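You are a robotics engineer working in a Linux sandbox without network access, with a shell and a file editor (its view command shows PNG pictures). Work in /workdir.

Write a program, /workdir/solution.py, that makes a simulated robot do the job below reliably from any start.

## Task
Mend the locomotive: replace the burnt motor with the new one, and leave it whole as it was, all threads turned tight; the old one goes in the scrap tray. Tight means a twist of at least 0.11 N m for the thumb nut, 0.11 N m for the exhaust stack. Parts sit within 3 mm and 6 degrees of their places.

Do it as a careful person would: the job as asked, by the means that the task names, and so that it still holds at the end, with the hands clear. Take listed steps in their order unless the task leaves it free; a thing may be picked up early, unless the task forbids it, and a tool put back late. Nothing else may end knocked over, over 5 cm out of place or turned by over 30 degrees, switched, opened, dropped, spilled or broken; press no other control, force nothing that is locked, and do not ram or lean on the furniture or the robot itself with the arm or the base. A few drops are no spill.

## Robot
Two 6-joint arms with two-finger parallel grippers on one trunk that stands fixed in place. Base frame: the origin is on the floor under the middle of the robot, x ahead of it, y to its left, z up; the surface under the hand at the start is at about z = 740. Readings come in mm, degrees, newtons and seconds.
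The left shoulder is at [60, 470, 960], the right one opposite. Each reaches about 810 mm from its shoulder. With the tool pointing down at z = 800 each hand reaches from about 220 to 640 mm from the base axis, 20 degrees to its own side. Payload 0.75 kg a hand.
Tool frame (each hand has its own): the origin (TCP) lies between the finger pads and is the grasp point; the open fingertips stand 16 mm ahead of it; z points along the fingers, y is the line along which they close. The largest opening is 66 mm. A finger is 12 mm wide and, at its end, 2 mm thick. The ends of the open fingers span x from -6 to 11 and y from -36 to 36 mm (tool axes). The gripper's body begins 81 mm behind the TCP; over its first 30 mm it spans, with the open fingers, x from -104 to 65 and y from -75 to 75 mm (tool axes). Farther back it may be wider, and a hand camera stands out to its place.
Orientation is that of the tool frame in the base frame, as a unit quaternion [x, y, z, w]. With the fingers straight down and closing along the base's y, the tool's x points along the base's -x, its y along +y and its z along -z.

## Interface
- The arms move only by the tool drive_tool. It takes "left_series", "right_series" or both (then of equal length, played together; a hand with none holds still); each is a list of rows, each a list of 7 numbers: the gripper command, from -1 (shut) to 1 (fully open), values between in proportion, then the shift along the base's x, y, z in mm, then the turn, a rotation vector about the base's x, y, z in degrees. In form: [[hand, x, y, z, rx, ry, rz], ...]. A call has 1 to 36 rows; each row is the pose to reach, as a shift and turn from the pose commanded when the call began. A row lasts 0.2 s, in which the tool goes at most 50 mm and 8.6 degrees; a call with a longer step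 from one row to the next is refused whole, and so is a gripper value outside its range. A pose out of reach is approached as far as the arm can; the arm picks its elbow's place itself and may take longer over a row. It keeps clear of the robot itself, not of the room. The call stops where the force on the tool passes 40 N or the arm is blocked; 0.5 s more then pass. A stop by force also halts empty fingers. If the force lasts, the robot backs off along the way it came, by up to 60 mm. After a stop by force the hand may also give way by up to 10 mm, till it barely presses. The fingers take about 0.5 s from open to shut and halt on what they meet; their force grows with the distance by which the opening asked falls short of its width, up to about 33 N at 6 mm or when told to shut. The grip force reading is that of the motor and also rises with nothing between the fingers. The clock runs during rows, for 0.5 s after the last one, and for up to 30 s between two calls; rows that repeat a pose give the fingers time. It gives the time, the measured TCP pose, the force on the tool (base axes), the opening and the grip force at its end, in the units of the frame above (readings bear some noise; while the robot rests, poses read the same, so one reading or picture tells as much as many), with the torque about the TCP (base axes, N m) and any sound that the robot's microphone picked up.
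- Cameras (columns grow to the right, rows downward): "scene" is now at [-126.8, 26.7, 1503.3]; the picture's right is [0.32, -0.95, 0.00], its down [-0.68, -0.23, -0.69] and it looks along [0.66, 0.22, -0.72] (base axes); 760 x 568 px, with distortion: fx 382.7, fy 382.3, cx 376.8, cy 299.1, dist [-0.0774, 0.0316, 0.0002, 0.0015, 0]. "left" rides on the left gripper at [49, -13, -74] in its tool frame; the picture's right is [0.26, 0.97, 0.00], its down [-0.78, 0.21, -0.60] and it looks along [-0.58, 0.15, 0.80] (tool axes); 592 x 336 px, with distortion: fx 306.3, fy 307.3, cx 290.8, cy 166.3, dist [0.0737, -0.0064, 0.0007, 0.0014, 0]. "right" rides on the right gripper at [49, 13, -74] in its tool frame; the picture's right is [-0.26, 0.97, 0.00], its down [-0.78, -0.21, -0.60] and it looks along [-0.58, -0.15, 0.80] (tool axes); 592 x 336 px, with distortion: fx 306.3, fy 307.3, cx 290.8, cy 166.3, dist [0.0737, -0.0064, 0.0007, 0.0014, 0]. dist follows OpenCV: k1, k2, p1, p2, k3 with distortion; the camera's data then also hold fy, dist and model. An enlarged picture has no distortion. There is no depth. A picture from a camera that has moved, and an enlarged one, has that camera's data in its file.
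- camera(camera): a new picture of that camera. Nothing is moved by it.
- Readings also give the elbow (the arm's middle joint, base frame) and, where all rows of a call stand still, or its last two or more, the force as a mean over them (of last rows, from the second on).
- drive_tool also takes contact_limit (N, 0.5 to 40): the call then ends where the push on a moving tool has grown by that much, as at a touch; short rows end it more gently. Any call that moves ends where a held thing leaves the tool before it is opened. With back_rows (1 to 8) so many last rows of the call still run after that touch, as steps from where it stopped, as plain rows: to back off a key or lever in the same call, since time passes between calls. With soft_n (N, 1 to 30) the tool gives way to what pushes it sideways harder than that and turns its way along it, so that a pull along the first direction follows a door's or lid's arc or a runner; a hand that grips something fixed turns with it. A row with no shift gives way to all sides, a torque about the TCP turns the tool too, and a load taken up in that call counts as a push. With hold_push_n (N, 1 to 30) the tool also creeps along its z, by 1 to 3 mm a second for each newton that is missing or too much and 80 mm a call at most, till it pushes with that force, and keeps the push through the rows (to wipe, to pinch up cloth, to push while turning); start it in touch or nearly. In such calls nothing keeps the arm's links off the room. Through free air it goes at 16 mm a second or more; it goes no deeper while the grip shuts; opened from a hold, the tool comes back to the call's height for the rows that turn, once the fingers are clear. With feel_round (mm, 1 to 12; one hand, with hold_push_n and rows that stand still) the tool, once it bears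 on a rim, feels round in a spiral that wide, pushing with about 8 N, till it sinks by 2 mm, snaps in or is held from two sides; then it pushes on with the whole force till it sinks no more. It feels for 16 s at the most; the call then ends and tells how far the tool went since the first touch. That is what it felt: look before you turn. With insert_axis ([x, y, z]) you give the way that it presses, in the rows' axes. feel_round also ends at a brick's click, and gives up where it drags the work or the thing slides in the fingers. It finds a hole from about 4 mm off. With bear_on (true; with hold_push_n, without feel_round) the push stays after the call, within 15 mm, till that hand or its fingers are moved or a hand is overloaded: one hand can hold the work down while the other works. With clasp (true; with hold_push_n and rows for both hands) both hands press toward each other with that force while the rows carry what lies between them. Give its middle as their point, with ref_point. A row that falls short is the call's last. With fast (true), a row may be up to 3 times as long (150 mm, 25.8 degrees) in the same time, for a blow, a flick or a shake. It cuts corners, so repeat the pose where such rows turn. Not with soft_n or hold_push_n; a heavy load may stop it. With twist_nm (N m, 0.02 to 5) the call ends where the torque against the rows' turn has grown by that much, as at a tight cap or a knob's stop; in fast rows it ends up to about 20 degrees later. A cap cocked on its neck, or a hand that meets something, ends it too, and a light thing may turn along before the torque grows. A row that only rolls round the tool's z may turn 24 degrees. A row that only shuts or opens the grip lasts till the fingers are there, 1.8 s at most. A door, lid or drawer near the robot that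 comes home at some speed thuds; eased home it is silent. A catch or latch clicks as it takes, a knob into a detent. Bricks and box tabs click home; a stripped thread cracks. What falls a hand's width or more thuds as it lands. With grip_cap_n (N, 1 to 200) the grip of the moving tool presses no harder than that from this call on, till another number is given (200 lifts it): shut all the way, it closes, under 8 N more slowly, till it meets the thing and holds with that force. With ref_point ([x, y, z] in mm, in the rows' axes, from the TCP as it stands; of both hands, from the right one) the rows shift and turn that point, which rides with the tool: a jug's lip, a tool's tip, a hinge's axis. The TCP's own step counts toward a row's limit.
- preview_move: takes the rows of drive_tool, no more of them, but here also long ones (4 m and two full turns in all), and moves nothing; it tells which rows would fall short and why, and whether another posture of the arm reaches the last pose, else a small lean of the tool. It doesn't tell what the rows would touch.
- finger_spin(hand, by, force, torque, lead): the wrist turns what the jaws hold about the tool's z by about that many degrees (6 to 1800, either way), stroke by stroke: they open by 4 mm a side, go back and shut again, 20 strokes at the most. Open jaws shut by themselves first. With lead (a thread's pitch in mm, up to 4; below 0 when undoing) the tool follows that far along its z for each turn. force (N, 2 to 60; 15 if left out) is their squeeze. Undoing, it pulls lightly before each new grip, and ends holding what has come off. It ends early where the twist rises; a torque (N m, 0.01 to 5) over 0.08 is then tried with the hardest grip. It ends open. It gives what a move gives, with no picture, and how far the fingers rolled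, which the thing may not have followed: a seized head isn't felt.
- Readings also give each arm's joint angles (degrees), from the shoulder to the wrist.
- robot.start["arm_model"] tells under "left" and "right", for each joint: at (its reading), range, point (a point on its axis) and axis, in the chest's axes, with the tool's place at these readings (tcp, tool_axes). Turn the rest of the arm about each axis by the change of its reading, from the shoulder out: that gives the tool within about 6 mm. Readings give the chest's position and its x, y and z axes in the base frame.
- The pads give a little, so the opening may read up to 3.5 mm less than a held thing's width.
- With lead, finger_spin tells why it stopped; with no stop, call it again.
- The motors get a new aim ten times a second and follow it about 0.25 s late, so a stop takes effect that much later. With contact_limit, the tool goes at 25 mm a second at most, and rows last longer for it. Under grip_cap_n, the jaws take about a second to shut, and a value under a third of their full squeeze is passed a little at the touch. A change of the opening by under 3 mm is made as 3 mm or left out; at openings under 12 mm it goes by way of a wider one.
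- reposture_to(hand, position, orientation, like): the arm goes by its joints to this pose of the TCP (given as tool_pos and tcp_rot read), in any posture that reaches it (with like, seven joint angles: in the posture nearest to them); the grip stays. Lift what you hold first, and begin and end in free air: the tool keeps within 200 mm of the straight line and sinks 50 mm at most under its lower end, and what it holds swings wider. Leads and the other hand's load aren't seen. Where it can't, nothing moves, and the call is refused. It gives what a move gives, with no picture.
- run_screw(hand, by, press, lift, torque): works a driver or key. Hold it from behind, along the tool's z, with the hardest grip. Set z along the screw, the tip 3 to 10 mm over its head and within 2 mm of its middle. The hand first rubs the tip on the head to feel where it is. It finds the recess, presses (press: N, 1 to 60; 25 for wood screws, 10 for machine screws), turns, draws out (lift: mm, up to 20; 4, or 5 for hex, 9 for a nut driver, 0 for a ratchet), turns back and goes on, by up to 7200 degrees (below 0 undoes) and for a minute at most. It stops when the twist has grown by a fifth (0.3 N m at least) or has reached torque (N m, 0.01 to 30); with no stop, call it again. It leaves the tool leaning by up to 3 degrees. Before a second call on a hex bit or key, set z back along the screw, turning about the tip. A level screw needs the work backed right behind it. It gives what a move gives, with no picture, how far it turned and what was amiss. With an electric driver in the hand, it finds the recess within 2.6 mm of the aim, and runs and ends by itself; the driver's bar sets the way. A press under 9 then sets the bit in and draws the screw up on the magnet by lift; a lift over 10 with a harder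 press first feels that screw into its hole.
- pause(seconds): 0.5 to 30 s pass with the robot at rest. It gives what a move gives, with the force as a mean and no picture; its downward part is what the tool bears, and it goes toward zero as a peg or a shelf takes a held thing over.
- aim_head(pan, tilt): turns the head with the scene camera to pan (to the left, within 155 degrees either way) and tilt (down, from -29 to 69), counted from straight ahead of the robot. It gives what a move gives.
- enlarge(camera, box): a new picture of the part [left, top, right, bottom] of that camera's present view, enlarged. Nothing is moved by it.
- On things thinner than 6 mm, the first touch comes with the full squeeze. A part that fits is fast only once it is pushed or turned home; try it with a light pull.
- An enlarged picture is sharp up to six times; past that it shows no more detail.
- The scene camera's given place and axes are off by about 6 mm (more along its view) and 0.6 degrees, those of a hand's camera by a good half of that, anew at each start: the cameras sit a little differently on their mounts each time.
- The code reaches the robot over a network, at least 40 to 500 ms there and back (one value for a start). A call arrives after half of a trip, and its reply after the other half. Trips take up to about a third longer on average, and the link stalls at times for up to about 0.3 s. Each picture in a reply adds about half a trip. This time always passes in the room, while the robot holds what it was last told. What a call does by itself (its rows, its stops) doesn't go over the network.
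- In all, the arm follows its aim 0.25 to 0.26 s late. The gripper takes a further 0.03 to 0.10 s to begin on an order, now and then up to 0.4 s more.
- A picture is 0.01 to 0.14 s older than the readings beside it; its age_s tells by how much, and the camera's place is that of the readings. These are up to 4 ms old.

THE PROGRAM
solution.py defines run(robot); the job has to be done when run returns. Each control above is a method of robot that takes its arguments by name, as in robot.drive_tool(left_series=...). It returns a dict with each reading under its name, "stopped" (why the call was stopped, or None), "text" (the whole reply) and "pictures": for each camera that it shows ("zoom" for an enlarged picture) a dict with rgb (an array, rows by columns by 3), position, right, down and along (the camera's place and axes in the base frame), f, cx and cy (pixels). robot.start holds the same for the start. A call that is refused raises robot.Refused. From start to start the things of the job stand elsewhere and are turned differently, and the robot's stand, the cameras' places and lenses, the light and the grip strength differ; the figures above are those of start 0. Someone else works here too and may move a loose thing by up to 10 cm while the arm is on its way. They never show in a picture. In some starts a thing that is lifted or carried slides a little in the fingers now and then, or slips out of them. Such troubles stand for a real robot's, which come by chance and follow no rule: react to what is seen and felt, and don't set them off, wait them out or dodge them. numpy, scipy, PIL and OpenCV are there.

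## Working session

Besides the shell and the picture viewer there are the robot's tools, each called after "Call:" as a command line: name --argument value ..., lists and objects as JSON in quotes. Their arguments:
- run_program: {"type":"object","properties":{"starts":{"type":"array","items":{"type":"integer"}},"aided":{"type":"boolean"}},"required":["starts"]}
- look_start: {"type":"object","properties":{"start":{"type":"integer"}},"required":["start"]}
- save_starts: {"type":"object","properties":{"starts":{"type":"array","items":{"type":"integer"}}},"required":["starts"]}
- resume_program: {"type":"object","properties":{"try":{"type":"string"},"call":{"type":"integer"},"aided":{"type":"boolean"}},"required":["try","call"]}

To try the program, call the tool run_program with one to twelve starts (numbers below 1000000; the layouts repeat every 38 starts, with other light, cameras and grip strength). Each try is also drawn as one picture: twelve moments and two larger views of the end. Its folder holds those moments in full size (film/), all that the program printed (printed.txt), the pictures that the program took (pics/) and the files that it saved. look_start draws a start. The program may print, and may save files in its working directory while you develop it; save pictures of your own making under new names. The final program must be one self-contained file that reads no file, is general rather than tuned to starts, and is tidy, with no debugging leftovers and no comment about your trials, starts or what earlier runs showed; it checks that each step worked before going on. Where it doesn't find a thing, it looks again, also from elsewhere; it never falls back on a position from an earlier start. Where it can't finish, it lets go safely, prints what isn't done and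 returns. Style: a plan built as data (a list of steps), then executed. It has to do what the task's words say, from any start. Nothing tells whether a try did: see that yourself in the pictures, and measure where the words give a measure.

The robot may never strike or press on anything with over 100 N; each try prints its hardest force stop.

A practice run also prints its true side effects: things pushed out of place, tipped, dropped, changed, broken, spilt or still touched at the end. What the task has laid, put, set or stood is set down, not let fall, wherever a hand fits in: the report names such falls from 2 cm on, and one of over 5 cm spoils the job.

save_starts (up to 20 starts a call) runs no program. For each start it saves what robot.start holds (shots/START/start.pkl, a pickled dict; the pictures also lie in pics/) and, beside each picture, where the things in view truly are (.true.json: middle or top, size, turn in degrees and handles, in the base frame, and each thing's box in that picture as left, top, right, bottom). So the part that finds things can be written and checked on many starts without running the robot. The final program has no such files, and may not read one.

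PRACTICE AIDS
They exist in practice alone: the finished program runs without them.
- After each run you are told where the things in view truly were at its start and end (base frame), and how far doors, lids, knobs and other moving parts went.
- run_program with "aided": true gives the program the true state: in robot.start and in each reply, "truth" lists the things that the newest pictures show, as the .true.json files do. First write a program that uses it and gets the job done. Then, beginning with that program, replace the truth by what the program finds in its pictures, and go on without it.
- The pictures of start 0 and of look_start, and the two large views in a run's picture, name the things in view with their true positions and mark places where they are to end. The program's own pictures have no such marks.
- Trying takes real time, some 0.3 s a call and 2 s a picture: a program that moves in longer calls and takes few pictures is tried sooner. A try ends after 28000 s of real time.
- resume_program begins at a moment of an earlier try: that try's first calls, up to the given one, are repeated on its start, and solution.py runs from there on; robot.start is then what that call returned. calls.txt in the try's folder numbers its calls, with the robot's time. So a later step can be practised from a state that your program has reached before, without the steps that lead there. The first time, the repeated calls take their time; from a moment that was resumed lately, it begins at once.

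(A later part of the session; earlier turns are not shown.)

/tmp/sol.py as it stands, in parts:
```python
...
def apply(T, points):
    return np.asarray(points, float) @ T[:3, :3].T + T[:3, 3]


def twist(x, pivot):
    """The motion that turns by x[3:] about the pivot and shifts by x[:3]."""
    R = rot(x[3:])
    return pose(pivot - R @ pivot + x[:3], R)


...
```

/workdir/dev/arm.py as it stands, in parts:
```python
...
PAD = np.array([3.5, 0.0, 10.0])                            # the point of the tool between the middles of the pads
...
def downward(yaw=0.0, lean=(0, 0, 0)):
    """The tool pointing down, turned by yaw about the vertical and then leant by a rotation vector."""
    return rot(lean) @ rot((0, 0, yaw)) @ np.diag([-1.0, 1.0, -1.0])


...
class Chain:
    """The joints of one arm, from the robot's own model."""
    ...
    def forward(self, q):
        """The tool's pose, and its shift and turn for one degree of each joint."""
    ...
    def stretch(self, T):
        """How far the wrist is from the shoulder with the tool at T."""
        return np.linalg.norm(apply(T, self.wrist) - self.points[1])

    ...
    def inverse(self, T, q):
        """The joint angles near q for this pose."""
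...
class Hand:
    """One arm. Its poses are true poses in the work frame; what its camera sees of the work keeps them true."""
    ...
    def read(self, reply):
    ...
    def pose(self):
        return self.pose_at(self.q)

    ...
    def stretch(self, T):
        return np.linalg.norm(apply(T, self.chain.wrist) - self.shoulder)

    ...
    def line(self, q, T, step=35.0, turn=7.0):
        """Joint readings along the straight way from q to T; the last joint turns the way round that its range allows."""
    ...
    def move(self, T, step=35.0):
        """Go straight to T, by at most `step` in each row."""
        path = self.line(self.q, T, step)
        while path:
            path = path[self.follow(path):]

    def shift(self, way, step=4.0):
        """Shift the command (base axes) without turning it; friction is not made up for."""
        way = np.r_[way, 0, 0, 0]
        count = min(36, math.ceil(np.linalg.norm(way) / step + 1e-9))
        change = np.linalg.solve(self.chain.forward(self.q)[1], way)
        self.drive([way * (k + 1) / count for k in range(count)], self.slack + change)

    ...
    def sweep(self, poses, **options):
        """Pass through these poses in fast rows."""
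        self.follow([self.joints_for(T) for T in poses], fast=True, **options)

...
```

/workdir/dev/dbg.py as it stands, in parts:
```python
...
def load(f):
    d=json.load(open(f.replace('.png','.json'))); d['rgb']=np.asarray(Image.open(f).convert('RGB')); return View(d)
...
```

```bash
cd /workdir/dev && cat > /tmp/an.py <<'E'
import sys; sys.path.insert(0,'/workdir/dev')
from arm import *
import pickle
np.set_printoptions(precision=2,suppress=True,linewidth=200)
start=pickle.load(open('/workdir/shots/1/start.pkl','rb'))
for run in ('038_start1','038_start3'):
  L=pickle.load(open('/workdir/runs/%s/log.pkl'%run,'rb'))
  for name in ('left','right'):
    ch=Chain(start,name)
    for k in range(3):
        S=[l for l in L if l['hand']==name and l['k']==k]
        dq=[];tau=[]
        T0=ch.forward(np.mean([l['q'] for l in S],0))[0]; c0=np.mean([l['cmd'] for l in S],0)
        for l in S:
            T,J=ch.forward(l['q'])
            lever=J[:3]+np.radians(np.cross(J[3:].T,T[:3,:3]@ch.wrist)).T
            tau.append(np.r_[np.degrees(lever[:,:3]).T@l['F']/1000,J[3:,3:].T@l['M']])
            try: qc=ch.inverse(pose(l['cmd']-c0)@T0,l['q'])
            except Trouble: qc=np.full(6,np.nan)
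            dq.append(qc-l['q'])
        dq=np.array(dq); tau=np.array(tau)
        out=[]
        for j in range(6):
            A=np.c_[tau[:,j],np.ones(len(tau))]; x=np.linalg.lstsq(A,dq[:,j],rcond=None)[0]
            out.append('J%d [%.2f %.2f] k %.2f res %.2f/%.2f'%(j+1,tau[:,j].min(),tau[:,j].max(),x[0],np.std(A@x-dq[:,j]),dq[:,j].std()))
        print(run[-1],name,k,' | '.join(out))
        if name=='left' and k in(1,2) and run[-1]=='1':
            q=np.array([l['q'] for l in S]); w=np.diff(q,axis=0,prepend=q[:1])
            print(np.c_[w[:,0],dq[:,0],tau[:,0],np.full(26,111),w[:,1],dq[:,1],tau[:,1],np.full(26,111),w[:,2],dq[:,2],tau[:,2]])
E
python /tmp/an.py
```

```text
1 left 0 J1 [-0.50 0.49] k -0.76 res 0.14/0.27 | J2 [-1.19 1.67] k -0.52 res 0.13/0.50 | J3 [-0.98 1.38] k -0.46 res 0.16/0.44 | J4 [-0.11 0.01] k 0.11 res 0.06/0.06 | J5 [-0.12 0.10] k -1.16 res 0.12/0.15 | J6 [-0.11 0.10] k -3.62 res 0.11/0.24
1 left 1 J1 [-0.38 0.55] k -0.77 res 0.13/0.26 | J2 [-1.73 1.89] k -0.41 res 0.14/0.40 | J3 [-0.92 1.23] k -0.48 res 0.14/0.39 | J4 [-0.09 0.01] k -0.35 res 0.03/0.04 | J5 [-0.13 0.13] k -1.17 res 0.07/0.12 | J6 [-0.10 0.11] k -3.04 res 0.08/0.24
[[  0.    -0.17   0.17 111.     0.     0.31  -0.75 111.     0.    -0.43   1.04]
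 [ -0.02   0.2    0.03 111.     0.05  -0.31   0.87 111.     1.84   0.58  -0.56]
 [  0.04   0.19  -0.25 111.    -0.03   0.25  -0.8  111.    -0.59  -0.36   1.04]
 [  0.44   0.24  -0.38 111.     0.05   0.23  -0.24 111.    -0.1   -0.25   0.77]
 [  0.04   0.25  -0.23 111.     0.2    0.55  -1.21 111.    -0.41  -0.5    1.08]
 [  0.29   0.22  -0.12 111.     0.06  -0.22   0.65 111.    -0.12   0.04   0.28]
 [  0.11   0.26   0.07 111.    -0.05  -0.57   1.02 111.     0.51   0.44  -0.7 ]
 [ -0.83  -0.34   0.16 111.    -0.     0.39  -0.99 111.    -1.15  -0.31   1.23]
 [ -0.2   -0.39   0.5  111.     0.05   0.41  -1.14 111.    -0.76  -0.27   0.95]
 [  0.15   0.29  -0.35 111.     0.06   0.05   0.08 111.     1.61   0.5   -0.66]
 [  0.02   0.13  -0.19 111.     0.2    0.62  -1.73 111.     0.01  -0.35   0.1 ]
 [  0.69   0.21  -0.2  111.     0.01  -0.74   0.88 111.    -1.47  -0.14   0.95]
 [  0.05   0.23  -0.35 111.     0.02  -0.18   0.54 111.    -0.4   -0.48   1.1 ]
 [ -0.43  -0.27  -0.08 111.    -0.04  -0.57   0.81 111.     1.2    0.49  -0.92]
 [ -0.1   -0.37   0.36 111.     0.01  -0.93   1.89 111.     0.08   0.55  -0.23]
 [ -0.01   0.14  -0.22 111.    -0.05  -0.06   0.24 111.     0.17  -0.07   0.34]
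 [  0.27   0.21  -0.16 111.     0.01  -0.03   0.11 111.    -0.04   0.31  -0.48]
 [  0.02   0.06   0.07 111.     0.01  -0.13  -0.02 111.    -0.75  -0.33   1.03]
 [ -0.02  -0.28   0.45 111.    -0.04  -0.06  -0.28 111.    -0.61  -0.34   1.04]
 [ -0.43  -0.32   0.55 111.     0.02  -0.2    0.3  111.    -1.2   -0.22   1.05]
 [ -0.06  -0.36   0.46 111.     0.01   0.11  -1.19 111.    -0.08   0.14  -0.19]
 [  0.17   0.3   -0.06 111.     0.62   0.38  -1.1  111.     1.42   0.67  -0.84]
 [  0.04   0.13   0.03 111.     0.02   0.19  -1.07 111.     0.88   0.47  -0.9 ]
 [ -0.03  -0.38   0.47 111.    -0.02   0.23  -0.74 111.     0.05  -0.1    0.54]
 [ -0.23  -0.34   0.49 111.     0.28   0.53  -1.35 111.    -0.19  -0.52   0.94]
 [ -0.02   0.2   -0.22 111.     0.06   0.26  -1.36 111.    -3.36  -0.4    0.84]]
1 left 2 J1 [-0.55 0.67] k -0.58 res 0.14/0.25 | J2 [-1.26 2.70] k -0.53 res 0.23/0.82 | J3 [-0.77 1.09] k -0.72 res 0.49/0.62 | J4 [-0.10 0.01] k 0.59 res 0.03/0.03 | J5 [-0.16 0.13] k -1.59 res 0.20/0.25 | J6 [-0.13 0.11] k -3.17 res 0.07/0.22
[[  0.    -0.08  -0.06 111.     0.     0.75  -0.37 111.     0.    -0.05  -0.77]
 [ -0.22  -0.29   0.39 111.     1.94   1.28  -1.16 111.    -6.73  -1.05   0.46]
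 [ -0.15  -0.28   0.48 111.     0.19   0.95  -0.99 111.    -0.39  -0.43   0.52]
 [  0.04   0.36  -0.42 111.    -0.29  -0.89   2.48 111.     3.09   0.71  -0.07]
 [  0.07   0.22  -0.23 111.    -1.3   -0.85   2.49 111.     2.03   0.53  -0.15]
 [  0.01  -0.02   0.01 111.    -0.06  -0.45   1.81 111.     3.41  -0.03  -0.46]
 [ -0.03   0.06  -0.31 111.    -0.12  -0.48   1.41 111.     1.1    0.07  -0.56]
 [ -0.07  -0.38   0.24 111.    -0.48  -0.55   2.47 111.     0.81  -0.14   0.5 ]
 [ -0.16  -0.31   0.67 111.     0.02  -0.11   1.89 111.     0.23  -0.66  -0.58]
 [  0.03   0.26  -0.33 111.     3.08   1.61  -0.75 111.    -8.57  -1.78   0.76]
 [ -0.     0.14  -0.38 111.     1.76   1.49  -0.92 111.    -4.13  -1.47   0.45]
 [ -0.    -0.19   0.54 111.    -3.86  -0.59   2.7  111.     8.53   0.18  -0.02]
 [ -0.03  -0.22   0.36 111.    -0.59  -0.62   2.28 111.     2.14   0.1   -0.28]
 [  0.13   0.29  -0.11 111.    -0.15   1.21  -1.26 111.    -2.    -1.11   0.5 ]
 [  0.26   0.3   -0.   111.     0.     1.1   -0.9  111.    -0.25  -0.78   0.66]
 [  0.01  -0.34   0.65 111.     0.08  -0.64   2.09 111.     1.3    0.44  -0.34]
 [ -0.25  -0.34   0.41 111.    -0.04  -0.42   2.27 111.     0.08  -0.16   0.34]
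 [ -0.02   0.05  -0.05 111.    -0.45  -0.4    2.46 111.     2.87  -0.13  -0.22]
 [ -0.01   0.06  -0.45 111.    -1.03  -0.6    2.29 111.     1.87   0.18  -0.45]
 [  0.01  -0.21   0.18 111.     1.96   1.34  -1.04 111.    -7.68  -1.24   0.6 ]
 [  0.02   0.11  -0.05 111.     0.33   0.82  -0.94 111.    -1.04  -0.18   0.66]
 [ -0.01   0.35  -0.31 111.     1.25   0.84  -1.08 111.    -3.75  -0.32   0.49]
 [  0.12   0.39  -0.55 111.     0.12  -0.06   0.78 111.     1.56   0.27  -0.42]
 [  0.07  -0.1    0.34 111.     0.15   0.14   0.76 111.     3.27   0.03  -0.49]
 [  0.     0.24   0.11 111.     0.03  -0.06   1.53 111.     1.39  -0.45  -0.41]
 [ -0.    -0.08   0.22 111.    -0.23  -0.69   2.2  111.    -3.16  -0.65   1.09]]
1 right 0 J1 [-0.59 0.74] k -0.52 res 0.18/0.25 | J2 [-1.35 1.75] k -0.44 res 0.12/0.46 | J3 [-1.01 1.12] k -0.47 res 0.10/0.34 | J4 [-0.09 0.05] k 0.76 res 0.06/0.07 | J5 [-0.14 0.16] k -1.20 res 0.08/0.13 | J6 [-0.12 0.10] k -3.26 res 0.13/0.28
1 right 1 J1 [-0.71 0.58] k -0.49 res 0.18/0.25 | J2 [-1.81 2.45] k -0.46 res 0.15/0.69 | J3 [-0.80 1.31] k -0.48 res 0.20/0.38 | J4 [-0.02 0.08] k -0.12 res 0.03/0.03 | J5 [-0.11 0.10] k -1.01 res 0.08/0.11 | J6 [-0.10 0.13] k -3.35 res 0.07/0.27
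1 right 2 J1 [-0.85 0.62] k -0.27 res 0.16/0.19 | J2 [-1.72 2.59] k -0.47 res 0.15/0.72 | J3 [-0.91 0.81] k -0.52 res 0.39/0.46 | J4 [-0.08 0.03] k 0.07 res 0.02/0.02 | J5 [-0.12 0.13] k -1.13 res 0.12/0.16 | J6 [-0.13 0.12] k -3.06 res 0.09/0.23
3 left 0 J1 [-0.62 0.46] k -0.75 res 0.18/0.28 | J2 [-1.04 1.86] k -0.52 res 0.12/0.48 | J3 [-1.01 1.38] k -0.47 res 0.14/0.43 | J4 [-0.04 0.04] k -0.28 res 0.02/0.02 | J5 [-0.13 0.11] k -1.10 res 0.10/0.13 | J6 [-0.10 0.10] k -3.11 res 0.09/0.23
3 left 1 J1 [-0.47 0.44] k -0.83 res 0.22/0.32 | J2 [-1.67 2.00] k -0.40 res 0.13/0.45 | J3 [-1.00 1.18] k -0.57 res 0.20/0.47 | J4 [-0.02 0.09] k -0.52 res 0.04/0.04 | J5 [-0.09 0.13] k -1.40 res 0.12/0.16 | J6 [-0.12 0.10] k -3.25 res 0.10/0.25
3 left 2 J1 [-0.58 0.72] k -0.55 res 0.18/0.26 | J2 [-1.49 2.49] k -0.53 res 0.24/0.87 | J3 [-0.73 0.83] k -0.98 res 0.59/0.72 | J4 [-0.06 0.03] k -0.38 res 0.03/0.03 | J5 [-0.08 0.14] k -1.78 res 0.32/0.35 | J6 [-0.10 0.11] k -3.11 res 0.13/0.24
3 right 0 J1 [-0.69 0.61] k -0.59 res 0.17/0.27 | J2 [-1.05 1.87] k -0.41 res 0.13/0.42 | J3 [-1.14 1.35] k -0.41 res 0.11/0.36 | J4 [-0.07 0.08] k -0.20 res 0.03/0.03 | J5 [-0.14 0.15] k -1.36 res 0.09/0.16 | J6 [-0.13 0.13] k -3.01 res 0.09/0.26
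3 right 1 J1 [-0.39 0.68] k -0.65 res 0.23/0.30 | J2 [-1.46 2.20] k -0.48 res 0.18/0.67 | J3 [-0.92 1.18] k -0.56 res 0.21/0.46 | J4 [-0.03 0.06] k -0.52 res 0.02/0.02 | J5 [-0.13 0.11] k -0.97 res 0.12/0.14 | J6 [-0.12 0.12] k -3.24 res 0.07/0.29
3 right 2 J1 [-0.59 0.68] k -0.49 res 0.16/0.22 | J2 [-1.62 2.46] k -0.50 res 0.25/0.74 | J3 [-0.82 0.95] k -0.71 res 0.41/0.55 | J4 [-0.09 0.01] k -0.41 res 0.03/0.03 | J5 [-0.12 0.13] k -0.84 res 0.17/0.19 | J6 [-0.09 0.11] k -3.31 res 0.08/0.23
```

```bash
cd /workdir
cat > solution.py <<'E'
import sys,time; sys.path.insert(0,'/workdir/dev')
from arm import *
import pickle
np.set_printoptions(precision=2,suppress=True,linewidth=200)
def run(robot):
    t0=time.time(); out=open('out.txt','w')
    def say(*a): print(*a,file=out,flush=True)
    H=[Hand(robot,n) for n in ('left','right')]
    for h in H: h.move(pose((330,500*h.side,1060),downward()))
    h=H[0]; say('wrist',h.chain.wrist,h.chain.length)
    u=PAD-h.chain.wrist; u/=np.linalg.norm(u)
    def tau(r):
        T,J=h.chain.forward(h.q); lever=J[:3]+np.radians(np.cross(J[3:].T,T[:3,:3]@h.chain.wrist)).T
        return -.48*(np.degrees(lever[:,:3]).T@r['left_contact_force']/1000-(0,.3,.12))
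    rad=np.array([380,-420,0.]); rad/=np.linalg.norm(rad)
    for R in (530,562,572):
        T=pose(np.array([60,470,900])+rad*R,downward(-48)); h.move(T); say('stretch',h.stretch(T),h.stretch(h.pose),h.q)
        for d in (rad*6,rad*-6,rad*6,(0,0,-22),(0,0,-6),(0,0,22),rad*-6):
            p0=apply(h.pose,PAD); line=[]
            for k in range(3):
                r=robot.drive_tool(left_series=[[1,*(np.array(d)*s*(k==0)).tolist(),0,0,0] for s in ((.5,1) if k==0 else (1,))]); h.read(r)
                w=apply(h.pose,PAD)-p0; line.append('r %.1f z %.1f q %s s %s'%(w@rad,w[2],h.q[[1,2,4]],tau(r)[1:]))
            say(np.array(d).round(),' | '.join(line))
        h.move(T@twist(np.r_[0,0,0,147*u],PAD)); h.shift((0,0,-2)); h.shift((0,0,0.1))
        for sg,parts in ((-1,4),(1,4),(-1,1),(1,1),(-1,1),(1,1)):
            T0=h.pose; p0=apply(T0,PAD)
            for k in range(parts):
                n=12//parts
                h.sweep([T0@twist(np.r_[0,0,0,sg*294/12*(k*n+i+1)*u],PAD) for i in range(n)])
                say('  roll',h.q,'pad',apply(h.pose,PAD)-p0,'slack',h.slack)
    say('real',time.time()-t0)
E
```

```text
(no output)
```

Call:
run_program --starts '[1,3,4,6]' --aided true

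```text
start 1: the program crashed; ended at 51 s after 33 calls; force stops 1, the hardest at 40 N; side effects: lo bonnet is still touched; picture: runs/039_start1/film.png
truly, at the start (base frame, mm): new motor middle [445.0, 337.0, 774.0], turned 40.0 degrees; engine bonnet middle [435.0, 27.0, 825.0], turned -90.0 degrees; locomotive cab middle [435.0, 123.0, 846.0], turned -90.0 degrees; exhaust stack middle [435.0, -31.0, 872.0], turned -90.0 degrees; scrap tray top [485.0, -235.0, 756.0], turned 90.0 degrees; locomotive chassis middle [435.0, 55.0, 814.0], turned -90.0 degrees; locomotive project board middle [400.0, 55.0, 760.0], turned -90.0 degrees; scrap tray middle [485.0, -235.0, 763.0], turned -90.0 degrees; locomotive leaflet middle [700.0, 65.0, 873.0], turned -86.0 degrees
truly, at the end (base frame, mm): new motor middle [451.0, 332.0, 774.0], turned 40.0 degrees; engine bonnet middle [448.0, 21.0, 827.0], turned -91.0 degrees; locomotive cab middle [564.0, 119.0, 792.0], turned -88.0 degrees; exhaust stack middle [453.0, -37.0, 874.0], turned -90.0 degrees; scrap tray top [490.0, -241.0, 756.0], turned 90.0 degrees; locomotive chassis middle [446.0, 49.0, 816.0], turned -90.0 degrees; locomotive project board middle [406.0, 50.0, 760.0], turned -90.0 degrees; locomotive leaflet middle [700.0, 65.0, 873.0], turned -86.0 degrees; scrap tray middle [490.0, -241.0, 763.0], turned -90.0 degrees; green t-shirt middle [601.0, -547.0, 776.0], its own corners (two of the hem, then the upper outer ends) [[681.0, -550.0, 743.0], [606.0, -569.0, 741.0], [583.0, -447.0, 741.0], [661.0, -618.0, 743.0]], the middle of its top edge [508.0, -493.0, 742.0], 17% lying open
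Traceback (most recent call last):
  File "solution.py", line 29, in run
    h.sweep([T0@twist(np.r_[0,0,0,sg*294/12*(k*n+i+1)*u],PAD) for i in range(n)])
    ~~~~~~~^^^^^^^^^^^^^^^^^^^^^^^^^^^^^^^^^^^^^^^^^^^^^^^^^^^^^^^^^^^^^^^^^^^^^^
  File "/workdir/dev/arm.py", line 279, in sweep
    self.follow([self.joints_for(T) for T in poses], fast=True, **options)
    ~~~~~~~~~~~^^^^^^^^^^^^^^^^^^^^^^^^^^^^^^^^^^^^^^^^^^^^^^^^^^^^^^^^^^^
  File "/workdir/dev/arm.py", line 198, in follow
    self.stopped = self.drive(rows, at - self.q + slack, **options)["stopped"]
                   ~~~~~~~~~~^^^^^^^^^^^^^^^^^^^^^^^^^^^^^^^^^^^^^^
  File "/workdir/dev/arm.py", line 178, in drive
    raise Trouble(why)
arm.Trouble: stopped in row 4 (left hand): the force on the tool passed its limit at 40 N (the readings are from after the stop); the commanded pose is now the measured one

start 3: the program ran to its end; ended at 176 s after 113 calls; force stops 0; side effects: none; picture: runs/039_start3/film.png
truly, at the start (base frame, mm): new motor middle [556.0, 172.0, 774.0], turned 137.0 degrees; engine bonnet middle [485.0, -73.0, 825.0], turned -90.0 degrees; locomotive cab middle [485.0, 23.0, 846.0], turned -90.0 degrees; exhaust stack middle [485.0, -131.0, 872.0], turned -90.0 degrees; scrap tray top [535.0, -335.0, 756.0], turned 90.0 degrees; locomotive chassis middle [485.0, -45.0, 814.0], turned -90.0 degrees; scrap tray middle [535.0, -335.0, 763.0], turned -90.0 degrees; locomotive project board middle [450.0, -45.0, 760.0], turned -90.0 degrees
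truly, at the end (base frame, mm): new motor middle [556.0, 172.0, 774.0], turned 137.0 degrees; engine bonnet middle [485.0, -74.0, 827.0], turned -90.0 degrees; locomotive cab middle [509.0, 104.0, 812.0], turned 90.0 degrees; exhaust stack middle [485.0, -130.0, 877.0], turned -90.0 degrees; scrap tray top [535.0, -335.0, 756.0], turned 90.0 degrees; locomotive chassis middle [485.0, -47.0, 815.0], turned -90.0 degrees; locomotive project board middle [450.0, -45.0, 760.0], turned -90.0 degrees; locomotive leaflet middle [743.0, -21.0, 873.0], turned -96.0 degrees; scrap tray middle [535.0, -335.0, 763.0], turned -90.0 degrees

start 4: the program ran to its end; ended at 167 s after 113 calls; force stops 0; side effects: none; picture: runs/039_start4/film.png
truly, at the start (base frame, mm): new motor middle [519.0, 159.0, 764.0], turned -90.0 degrees; engine bonnet middle [435.0, -73.0, 825.0], turned -90.0 degrees; locomotive cab middle [435.0, 23.0, 846.0], turned -90.0 degrees; exhaust stack middle [435.0, -131.0, 872.0], turned -90.0 degrees; scrap tray top [485.0, -335.0, 756.0], turned 90.0 degrees; locomotive chassis middle [435.0, -45.0, 814.0], turned -90.0 degrees; locomotive project board middle [400.0, -45.0, 760.0], turned -90.0 degrees; scrap tray middle [485.0, -335.0, 763.0], turned -90.0 degrees
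truly, at the end (base frame, mm): new motor middle [520.0, 159.0, 764.0], turned -90.0 degrees; engine bonnet middle [436.0, -93.0, 828.0], turned -90.0 degrees; locomotive cab middle [320.0, 338.0, 782.0], turned 114.0 degrees; exhaust stack middle [436.0, -149.0, 877.0], turned -90.0 degrees; scrap tray top [485.0, -335.0, 756.0], turned 90.0 degrees; locomotive chassis middle [436.0, -66.0, 815.0], turned -90.0 degrees; locomotive project board middle [400.0, -45.0, 760.0], turned -90.0 degrees; locomotive leaflet middle [692.0, -72.0, 873.0], turned -91.0 degrees; scrap tray middle [485.0, -335.0, 763.0], turned -90.0 degrees; green t-shirt middle [601.0, -647.0, 776.0], its own corners (two of the hem, then the upper outer ends) [[681.0, -650.0, 743.0], [606.0, -669.0, 741.0], [583.0, -547.0, 741.0], [661.0, -718.0, 743.0]], the middle of its top edge [508.0, -593.0, 742.0], 17% lying open

start 6: the program crashed; ended at 32 s after 25 calls; force stops 0; side effects: lo cab is still touched; lo burnt does not stay where it was left; picture: runs/039_start6/film.png
truly, at the start (base frame, mm): new motor middle [425.0, 259.0, 774.0], turned 100.0 degrees; engine bonnet middle [435.0, -23.0, 825.0], turned -90.0 degrees; locomotive cab middle [435.0, 73.0, 846.0], turned -90.0 degrees; exhaust stack middle [435.0, -81.0, 872.0], turned -90.0 degrees; scrap tray top [485.0, -285.0, 756.0], turned 90.0 degrees; locomotive chassis middle [435.0, 5.0, 814.0], turned -90.0 degrees; locomotive project board middle [400.0, 5.0, 760.0], turned -90.0 degrees; scrap tray middle [485.0, -285.0, 763.0], turned -90.0 degrees
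truly, at the end (base frame, mm): new motor middle [426.0, 258.0, 774.0], turned 100.0 degrees; engine bonnet middle [442.0, -25.0, 827.0], turned -90.0 degrees; locomotive cab middle [452.0, 67.0, 852.0], turned -92.0 degrees; exhaust stack middle [447.0, -83.0, 874.0], turned -90.0 degrees; scrap tray top [485.0, -286.0, 756.0], turned 90.0 degrees; locomotive chassis middle [440.0, 3.0, 816.0], turned -90.0 degrees; locomotive project board middle [400.0, 4.0, 760.0], turned -90.0 degrees; locomotive leaflet middle [716.0, 4.0, 873.0], turned -90.0 degrees; green t-shirt middle [601.0, -597.0, 776.0], its own corners (two of the hem, then the upper outer ends) [[681.0, -600.0, 743.0], [606.0, -619.0, 741.0], [583.0, -497.0, 741.0], [661.0, -668.0, 743.0]], the middle of its top edge [508.0, -543.0, 742.0], 17% lying open; scrap tray middle [485.0, -286.0, 763.0], turned -90.0 degrees
Traceback (most recent call last):
  File "solution.py", line 24, in run
    h.move(T@twist(np.r_[0,0,0,147*u],PAD)); h.shift((0,0,-2)); h.shift((0,0,0.1))
    ~~~~~~^^^^^^^^^^^^^^^^^^^^^^^^^^^^^^^^^
  File "/workdir/dev/arm.py", line 221, in move
    path = path[self.follow(path):]
                ~~~~~~~~~~~^^^^^^
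  File "/workdir/dev/arm.py", line 198, in follow
    self.stopped = self.drive(rows, at - self.q + slack, **options)["stopped"]
                   ~~~~~~~~~~^^^^^^^^^^^^^^^^^^^^^^^^^^^^^^^^^^^^^^
  File "/workdir/dev/arm.py", line 178, in drive
    raise Trouble(why)
arm.Trouble: stopped in row 17 (left hand): the arm was blocked (hand on something outside); the commanded pose is now the measured one
```

```bash
cd /workdir; tail -qn1 runs/039*/out.txt; cat runs/039_start1/out.txt; ls -l --time-style=full-iso runs/039*/out.txt runs/039*/solution.py
```

```text
  roll [49.1  37.87 68.88 -3.59 75.82 77.32] pad [19.21 32.01  3.74] slack [ 0.16 -0.8   0.49  0.05 -0.13 -0.31]
real 130.65067625045776
real 144.09288001060486
[-4.  4. -0.] r -3.0 z -1.8 q [39.49 61.05 78.79] s [1.99 1.49] | r -3.1 z -1.9 q [39.46 61.11 78.76] s [2.25 1.58] | r -3.2 z -1.9 q [39.45 61.14 78.74] s [1.8  1.32]
wrist [  -0.17   -0.04 -199.75] 605.9574678443344
stretch 548.1648955842029 548.0740150780312 [46.5  37.43 61.71 -0.71 80.45  0.18]
[ 4. -4.  0.] r 8.0 z -1.0 q [39.32 58.52 81.64] s [4.63 1.56] | r 8.1 z -1.0 q [39.39 58.4  81.73] s [4.17 1.35] | r 8.2 z -0.9 q [39.39 58.38 81.74] s [4.48 1.52]
[-4.  4. -0.] r -1.2 z -0.1 q [38.54 59.94 80.43] s [4.15 2.49] | r -1.3 z -0.2 q [38.53 59.96 80.43] s [3.93 2.31] | r -1.4 z -0.2 q [38.51 60.   80.42] s [3.81 2.22]
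[ 4. -4.  0.] r 0.7 z -0.2 q [39.37 58.5  81.8 ] s [4.79 1.56] | r 1.2 z -0.3 q [39.44 58.38 81.78] s [4.53 1.5 ] | r 1.3 z -0.3 q [39.46 58.35 81.79] s [4.71 1.56]
[  0   0 -22] r 3.0 z -0.3 q [38.85 59.52 79.71] s [9.06 4.68] | r 4.3 z -0.6 q [38.88 59.53 79.34] s [8.87 4.63] | r 4.7 z -0.6 q [38.85 59.59 79.15] s [8.5  4.39]
[ 0  0 -6] r 1.2 z 0.1 q [38.85 59.58 78.82] s [9.52 4.61] | r 1.3 z -0.0 q [38.85 59.6  78.76] s [9.71 4.69] | r 1.5 z -0.0 q [38.85 59.6  78.72] s [9.33 4.54]
[ 0  0 22] r -1.3 z 0.4 q [39.51 58.33 80.44] s [4.62 1.9 ] | r -1.7 z 0.3 q [39.55 58.26 80.61] s [4.94 2.16] | r -1.6 z 0.3 q [39.58 58.22 80.62] s [4.78 2.07]
[-4.  4. -0.] r -1.6 z -0.0 q [38.79 59.64 79.58] s [3.99 2.6 ] | r -2.3 z 0.1 q [38.73 59.72 79.68] s [4.08 2.49] | r -2.7 z -0.1 q [38.71 59.8  79.7 ] s [4.34 2.61]
  roll [ 52.89  39.09  67.54  -2.19  75.42 -71.39] pad [-13.94  -9.89   4.43] slack [ 0.28  0.8   0.51  0.08 -0.19  0.31]
  roll [52.13 39.95 65.8  -2.17 75.8   2.7 ] pad [ -9.14 -10.55   5.15] slack [-0.31  0.82  0.49 -0.12 -0.22  0.31]
  roll [49.92 39.95 66.44 -2.83 77.34 74.82] pad [1.45 6.62 2.18] slack [ 0.01 -0.79  0.47 -0.12  0.13  0.31]
  roll [ 52.71  39.89  65.92  -2.37  76.72 149.9 ] pad [-12.46 -16.43   4.97] slack [-0.01 -0.79  0.48  0.12  0.13  0.31]
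  roll [49.1  37.87 68.88 -3.59 75.82 77.32] pad [19.21 32.01  3.74] slack [ 0.16 -0.8   0.49  0.05 -0.13 -0.31]
-rw-r--r-- 1 agent agent 1868 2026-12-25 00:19:57.597895692 +0000 runs/039_start1/out.txt
-rw-r--r-- 1 agent agent 1789 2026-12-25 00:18:56.847050626 +0000 runs/039_start1/solution.py
-rw-r--r-- 1 agent agent 8106 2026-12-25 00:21:07.985892531 +0000 runs/039_start3/out.txt
-rw-r--r-- 1 agent agent 1789 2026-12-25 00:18:55.723272832 +0000 runs/039_start3/solution.py
-rw-r--r-- 1 agent agent 8109 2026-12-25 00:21:22.329891887 +0000 runs/039_start4/out.txt
-rw-r--r-- 1 agent agent 1789 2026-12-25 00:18:56.861128815 +0000 runs/039_start4/solution.py
-rw-r--r-- 1 agent agent 1280 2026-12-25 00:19:32.021896841 +0000 runs/039_start6/out.txt
-rw-r--r-- 1 agent agent 1789 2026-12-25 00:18:56.501457199 +0000 runs/039_start6/solution.py
```

```bash
cd /workdir && sed -i 's/for R in (530,562,572)/for R in (502,542,552)/; s/\[60,470,900\]/[60,470,980]/' solution.py
```

```text
(no output)
```

Call:
run_program --starts '[1,3,4,6,7,8]' --aided true

```text
start 1: the program ran to its end; ended at 189 s after 113 calls; force stops 0; side effects: none; picture: runs/040_start1/film.png
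truly, at the start (base frame, mm): new motor middle [445.0, 337.0, 774.0], turned 40.0 degrees; engine bonnet middle [435.0, 27.0, 825.0], turned -90.0 degrees; locomotive cab middle [435.0, 123.0, 846.0], turned -90.0 degrees; exhaust stack middle [435.0, -31.0, 872.0], turned -90.0 degrees; scrap tray top [485.0, -235.0, 756.0], turned 90.0 degrees; locomotive chassis middle [435.0, 55.0, 814.0], turned -90.0 degrees; locomotive project board middle [400.0, 55.0, 760.0], turned -90.0 degrees; scrap tray middle [485.0, -235.0, 763.0], turned -90.0 degrees; locomotive leaflet middle [700.0, 65.0, 873.0], turned -86.0 degrees
truly, at the end (base frame, mm): new motor middle [445.0, 337.0, 774.0], turned 40.0 degrees; engine bonnet middle [435.0, 27.0, 825.0], turned -90.0 degrees; locomotive cab middle [435.0, 123.0, 846.0], turned -90.0 degrees; exhaust stack middle [435.0, -31.0, 872.0], turned -90.0 degrees; scrap tray top [485.0, -235.0, 756.0], turned 90.0 degrees; locomotive chassis middle [435.0, 55.0, 814.0], turned -90.0 degrees; locomotive project board middle [400.0, 55.0, 760.0], turned -90.0 degrees; locomotive leaflet middle [700.0, 65.0, 873.0], turned -86.0 degrees; scrap tray middle [485.0, -235.0, 763.0], turned -90.0 degrees; green t-shirt middle [601.0, -547.0, 776.0], its own corners (two of the hem, then the upper outer ends) [[681.0, -550.0, 743.0], [606.0, -569.0, 741.0], [583.0, -447.0, 741.0], [661.0, -618.0, 743.0]], the middle of its top edge [508.0, -493.0, 742.0], 17% lying open

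start 3: the program ran to its end; ended at 174 s after 113 calls; force stops 0; side effects: none; picture: runs/040_start3/film.png
truly, at the start (base frame, mm): new motor middle [556.0, 172.0, 774.0], turned 137.0 degrees; engine bonnet middle [485.0, -73.0, 825.0], turned -90.0 degrees; locomotive cab middle [485.0, 23.0, 846.0], turned -90.0 degrees; exhaust stack middle [485.0, -131.0, 872.0], turned -90.0 degrees; scrap tray top [535.0, -335.0, 756.0], turned 90.0 degrees; locomotive chassis middle [485.0, -45.0, 814.0], turned -90.0 degrees; scrap tray middle [535.0, -335.0, 763.0], turned -90.0 degrees; locomotive project board middle [450.0, -45.0, 760.0], turned -90.0 degrees
truly, at the end (base frame, mm): new motor middle [556.0, 172.0, 774.0], turned 137.0 degrees; engine bonnet middle [485.0, -73.0, 825.0], turned -90.0 degrees; locomotive cab middle [485.0, 23.0, 846.0], turned -90.0 degrees; exhaust stack middle [485.0, -131.0, 872.0], turned -90.0 degrees; scrap tray top [535.0, -335.0, 756.0], turned 90.0 degrees; locomotive chassis middle [485.0, -45.0, 814.0], turned -90.0 degrees; locomotive project board middle [450.0, -45.0, 760.0], turned -90.0 degrees; locomotive leaflet middle [743.0, -21.0, 873.0], turned -96.0 degrees; scrap tray middle [535.0, -335.0, 763.0], turned -90.0 degrees

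start 4: the program ran to its end; ended at 166 s after 113 calls; force stops 0; side effects: none; picture: runs/040_start4/film.png
truly, at the start (base frame, mm): new motor middle [519.0, 159.0, 764.0], turned -90.0 degrees; engine bonnet middle [435.0, -73.0, 825.0], turned -90.0 degrees; locomotive cab middle [435.0, 23.0, 846.0], turned -90.0 degrees; exhaust stack middle [435.0, -131.0, 872.0], turned -90.0 degrees; scrap tray top [485.0, -335.0, 756.0], turned 90.0 degrees; locomotive chassis middle [435.0, -45.0, 814.0], turned -90.0 degrees; locomotive project board middle [400.0, -45.0, 760.0], turned -90.0 degrees; scrap tray middle [485.0, -335.0, 763.0], turned -90.0 degrees
truly, at the end (base frame, mm): new motor middle [519.0, 159.0, 764.0], turned -90.0 degrees; engine bonnet middle [435.0, -73.0, 825.0], turned -90.0 degrees; locomotive cab middle [435.0, 23.0, 846.0], turned -90.0 degrees; exhaust stack middle [435.0, -131.0, 872.0], turned -90.0 degrees; scrap tray top [485.0, -335.0, 756.0], turned 90.0 degrees; locomotive chassis middle [435.0, -45.0, 814.0], turned -90.0 degrees; locomotive project board middle [400.0, -45.0, 760.0], turned -90.0 degrees; locomotive leaflet middle [692.0, -72.0, 873.0], turned -91.0 degrees; scrap tray middle [485.0, -335.0, 763.0], turned -90.0 degrees; green t-shirt middle [601.0, -647.0, 776.0], its own corners (two of the hem, then the upper outer ends) [[681.0, -650.0, 743.0], [606.0, -669.0, 741.0], [583.0, -547.0, 741.0], [661.0, -718.0, 743.0]], the middle of its top edge [508.0, -593.0, 742.0], 17% lying open

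start 6: the program ran to its end; ended at 163 s after 113 calls; force stops 0; side effects: none; picture: runs/040_start6/film.png
truly, at the start (base frame, mm): new motor middle [425.0, 259.0, 774.0], turned 100.0 degrees; engine bonnet middle [435.0, -23.0, 825.0], turned -90.0 degrees; locomotive cab middle [435.0, 73.0, 846.0], turned -90.0 degrees; exhaust stack middle [435.0, -81.0, 872.0], turned -90.0 degrees; scrap tray top [485.0, -285.0, 756.0], turned 90.0 degrees; locomotive chassis middle [435.0, 5.0, 814.0], turned -90.0 degrees; locomotive project board middle [400.0, 5.0, 760.0], turned -90.0 degrees; scrap tray middle [485.0, -285.0, 763.0], turned -90.0 degrees
truly, at the end (base frame, mm): new motor middle [425.0, 259.0, 774.0], turned 100.0 degrees; engine bonnet middle [435.0, -23.0, 825.0], turned -90.0 degrees; locomotive cab middle [435.0, 73.0, 846.0], turned -90.0 degrees; exhaust stack middle [435.0, -81.0, 872.0], turned -90.0 degrees; scrap tray top [485.0, -285.0, 756.0], turned 90.0 degrees; locomotive chassis middle [435.0, 5.0, 814.0], turned -90.0 degrees; locomotive project board middle [400.0, 5.0, 760.0], turned -90.0 degrees; locomotive leaflet middle [716.0, 4.0, 873.0], turned -90.0 degrees; green t-shirt middle [601.0, -597.0, 776.0], its own corners (two of the hem, then the upper outer ends) [[681.0, -600.0, 743.0], [606.0, -619.0, 741.0], [583.0, -497.0, 741.0], [661.0, -668.0, 743.0]], the middle of its top edge [508.0, -543.0, 742.0], 17% lying open; scrap tray middle [485.0, -285.0, 763.0], turned -90.0 degrees

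start 7: the program ran to its end; ended at 158 s after 113 calls; force stops 0; side effects: none; picture: runs/040_start7/film.png
truly, at the start (base frame, mm): new motor middle [508.0, 166.0, 774.0], turned -156.0 degrees; engine bonnet middle [435.0, -123.0, 825.0], turned -90.0 degrees; locomotive cab middle [435.0, -27.0, 846.0], turned -90.0 degrees; exhaust stack middle [435.0, -181.0, 872.0], turned -90.0 degrees; scrap tray top [485.0, -385.0, 756.0], turned 90.0 degrees; locomotive chassis middle [435.0, -95.0, 814.0], turned -90.0 degrees; locomotive project board middle [400.0, -95.0, 760.0], turned -90.0 degrees; scrap tray middle [485.0, -385.0, 763.0], turned -90.0 degrees; locomotive leaflet middle [691.0, -114.0, 873.0], turned -85.0 degrees
truly, at the end (base frame, mm): new motor middle [508.0, 166.0, 774.0], turned -156.0 degrees; engine bonnet middle [435.0, -123.0, 825.0], turned -90.0 degrees; locomotive cab middle [435.0, -27.0, 846.0], turned -90.0 degrees; exhaust stack middle [435.0, -181.0, 872.0], turned -90.0 degrees; scrap tray top [485.0, -385.0, 756.0], turned 90.0 degrees; locomotive chassis middle [435.0, -95.0, 814.0], turned -90.0 degrees; locomotive project board middle [400.0, -95.0, 760.0], turned -90.0 degrees; scrap tray middle [485.0, -385.0, 763.0], turned -90.0 degrees; locomotive leaflet middle [691.0, -114.0, 873.0], turned -85.0 degrees; green t-shirt middle [601.0, -697.0, 776.0], its own corners (two of the hem, then the upper outer ends) [[681.0, -700.0, 743.0], [606.0, -719.0, 741.0], [583.0, -597.0, 741.0], [661.0, -768.0, 743.0]], the middle of its top edge [508.0, -643.0, 742.0], 17% lying open

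start 8: the program ran to its end; ended at 168 s after 113 calls; force stops 0; side effects: none; picture: runs/040_start8/film.png
truly, at the start (base frame, mm): new motor middle [398.0, 185.0, 774.0], turned -153.0 degrees; engine bonnet middle [385.0, -123.0, 825.0], turned -90.0 degrees; locomotive cab middle [385.0, -27.0, 846.0], turned -90.0 degrees; exhaust stack middle [385.0, -181.0, 872.0], turned -90.0 degrees; scrap tray top [435.0, -385.0, 756.0], turned 90.0 degrees; locomotive chassis middle [385.0, -95.0, 814.0], turned -90.0 degrees; scrap tray middle [435.0, -385.0, 763.0], turned -90.0 degrees; locomotive project board middle [350.0, -95.0, 760.0], turned -90.0 degrees; locomotive leaflet middle [637.0, -78.0, 873.0], turned -87.0 degrees
truly, at the end (base frame, mm): new motor middle [398.0, 185.0, 774.0], turned -153.0 degrees; engine bonnet middle [385.0, -123.0, 825.0], turned -90.0 degrees; locomotive cab middle [385.0, -27.0, 846.0], turned -90.0 degrees; exhaust stack middle [385.0, -181.0, 872.0], turned -90.0 degrees; scrap tray top [435.0, -385.0, 756.0], turned 90.0 degrees; locomotive chassis middle [385.0, -95.0, 814.0], turned -90.0 degrees; locomotive project board middle [350.0, -95.0, 760.0], turned -90.0 degrees; locomotive leaflet middle [637.0, -78.0, 873.0], turned -87.0 degrees; scrap tray middle [435.0, -385.0, 763.0], turned -90.0 degrees; green t-shirt middle [551.0, -697.0, 776.0], its own corners (two of the hem, then the upper outer ends) [[631.0, -700.0, 743.0], [556.0, -719.0, 741.0], [533.0, -597.0, 741.0], [611.0, -768.0, 743.0]], the middle of its top edge [458.0, -643.0, 742.0], 17% lying open
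```

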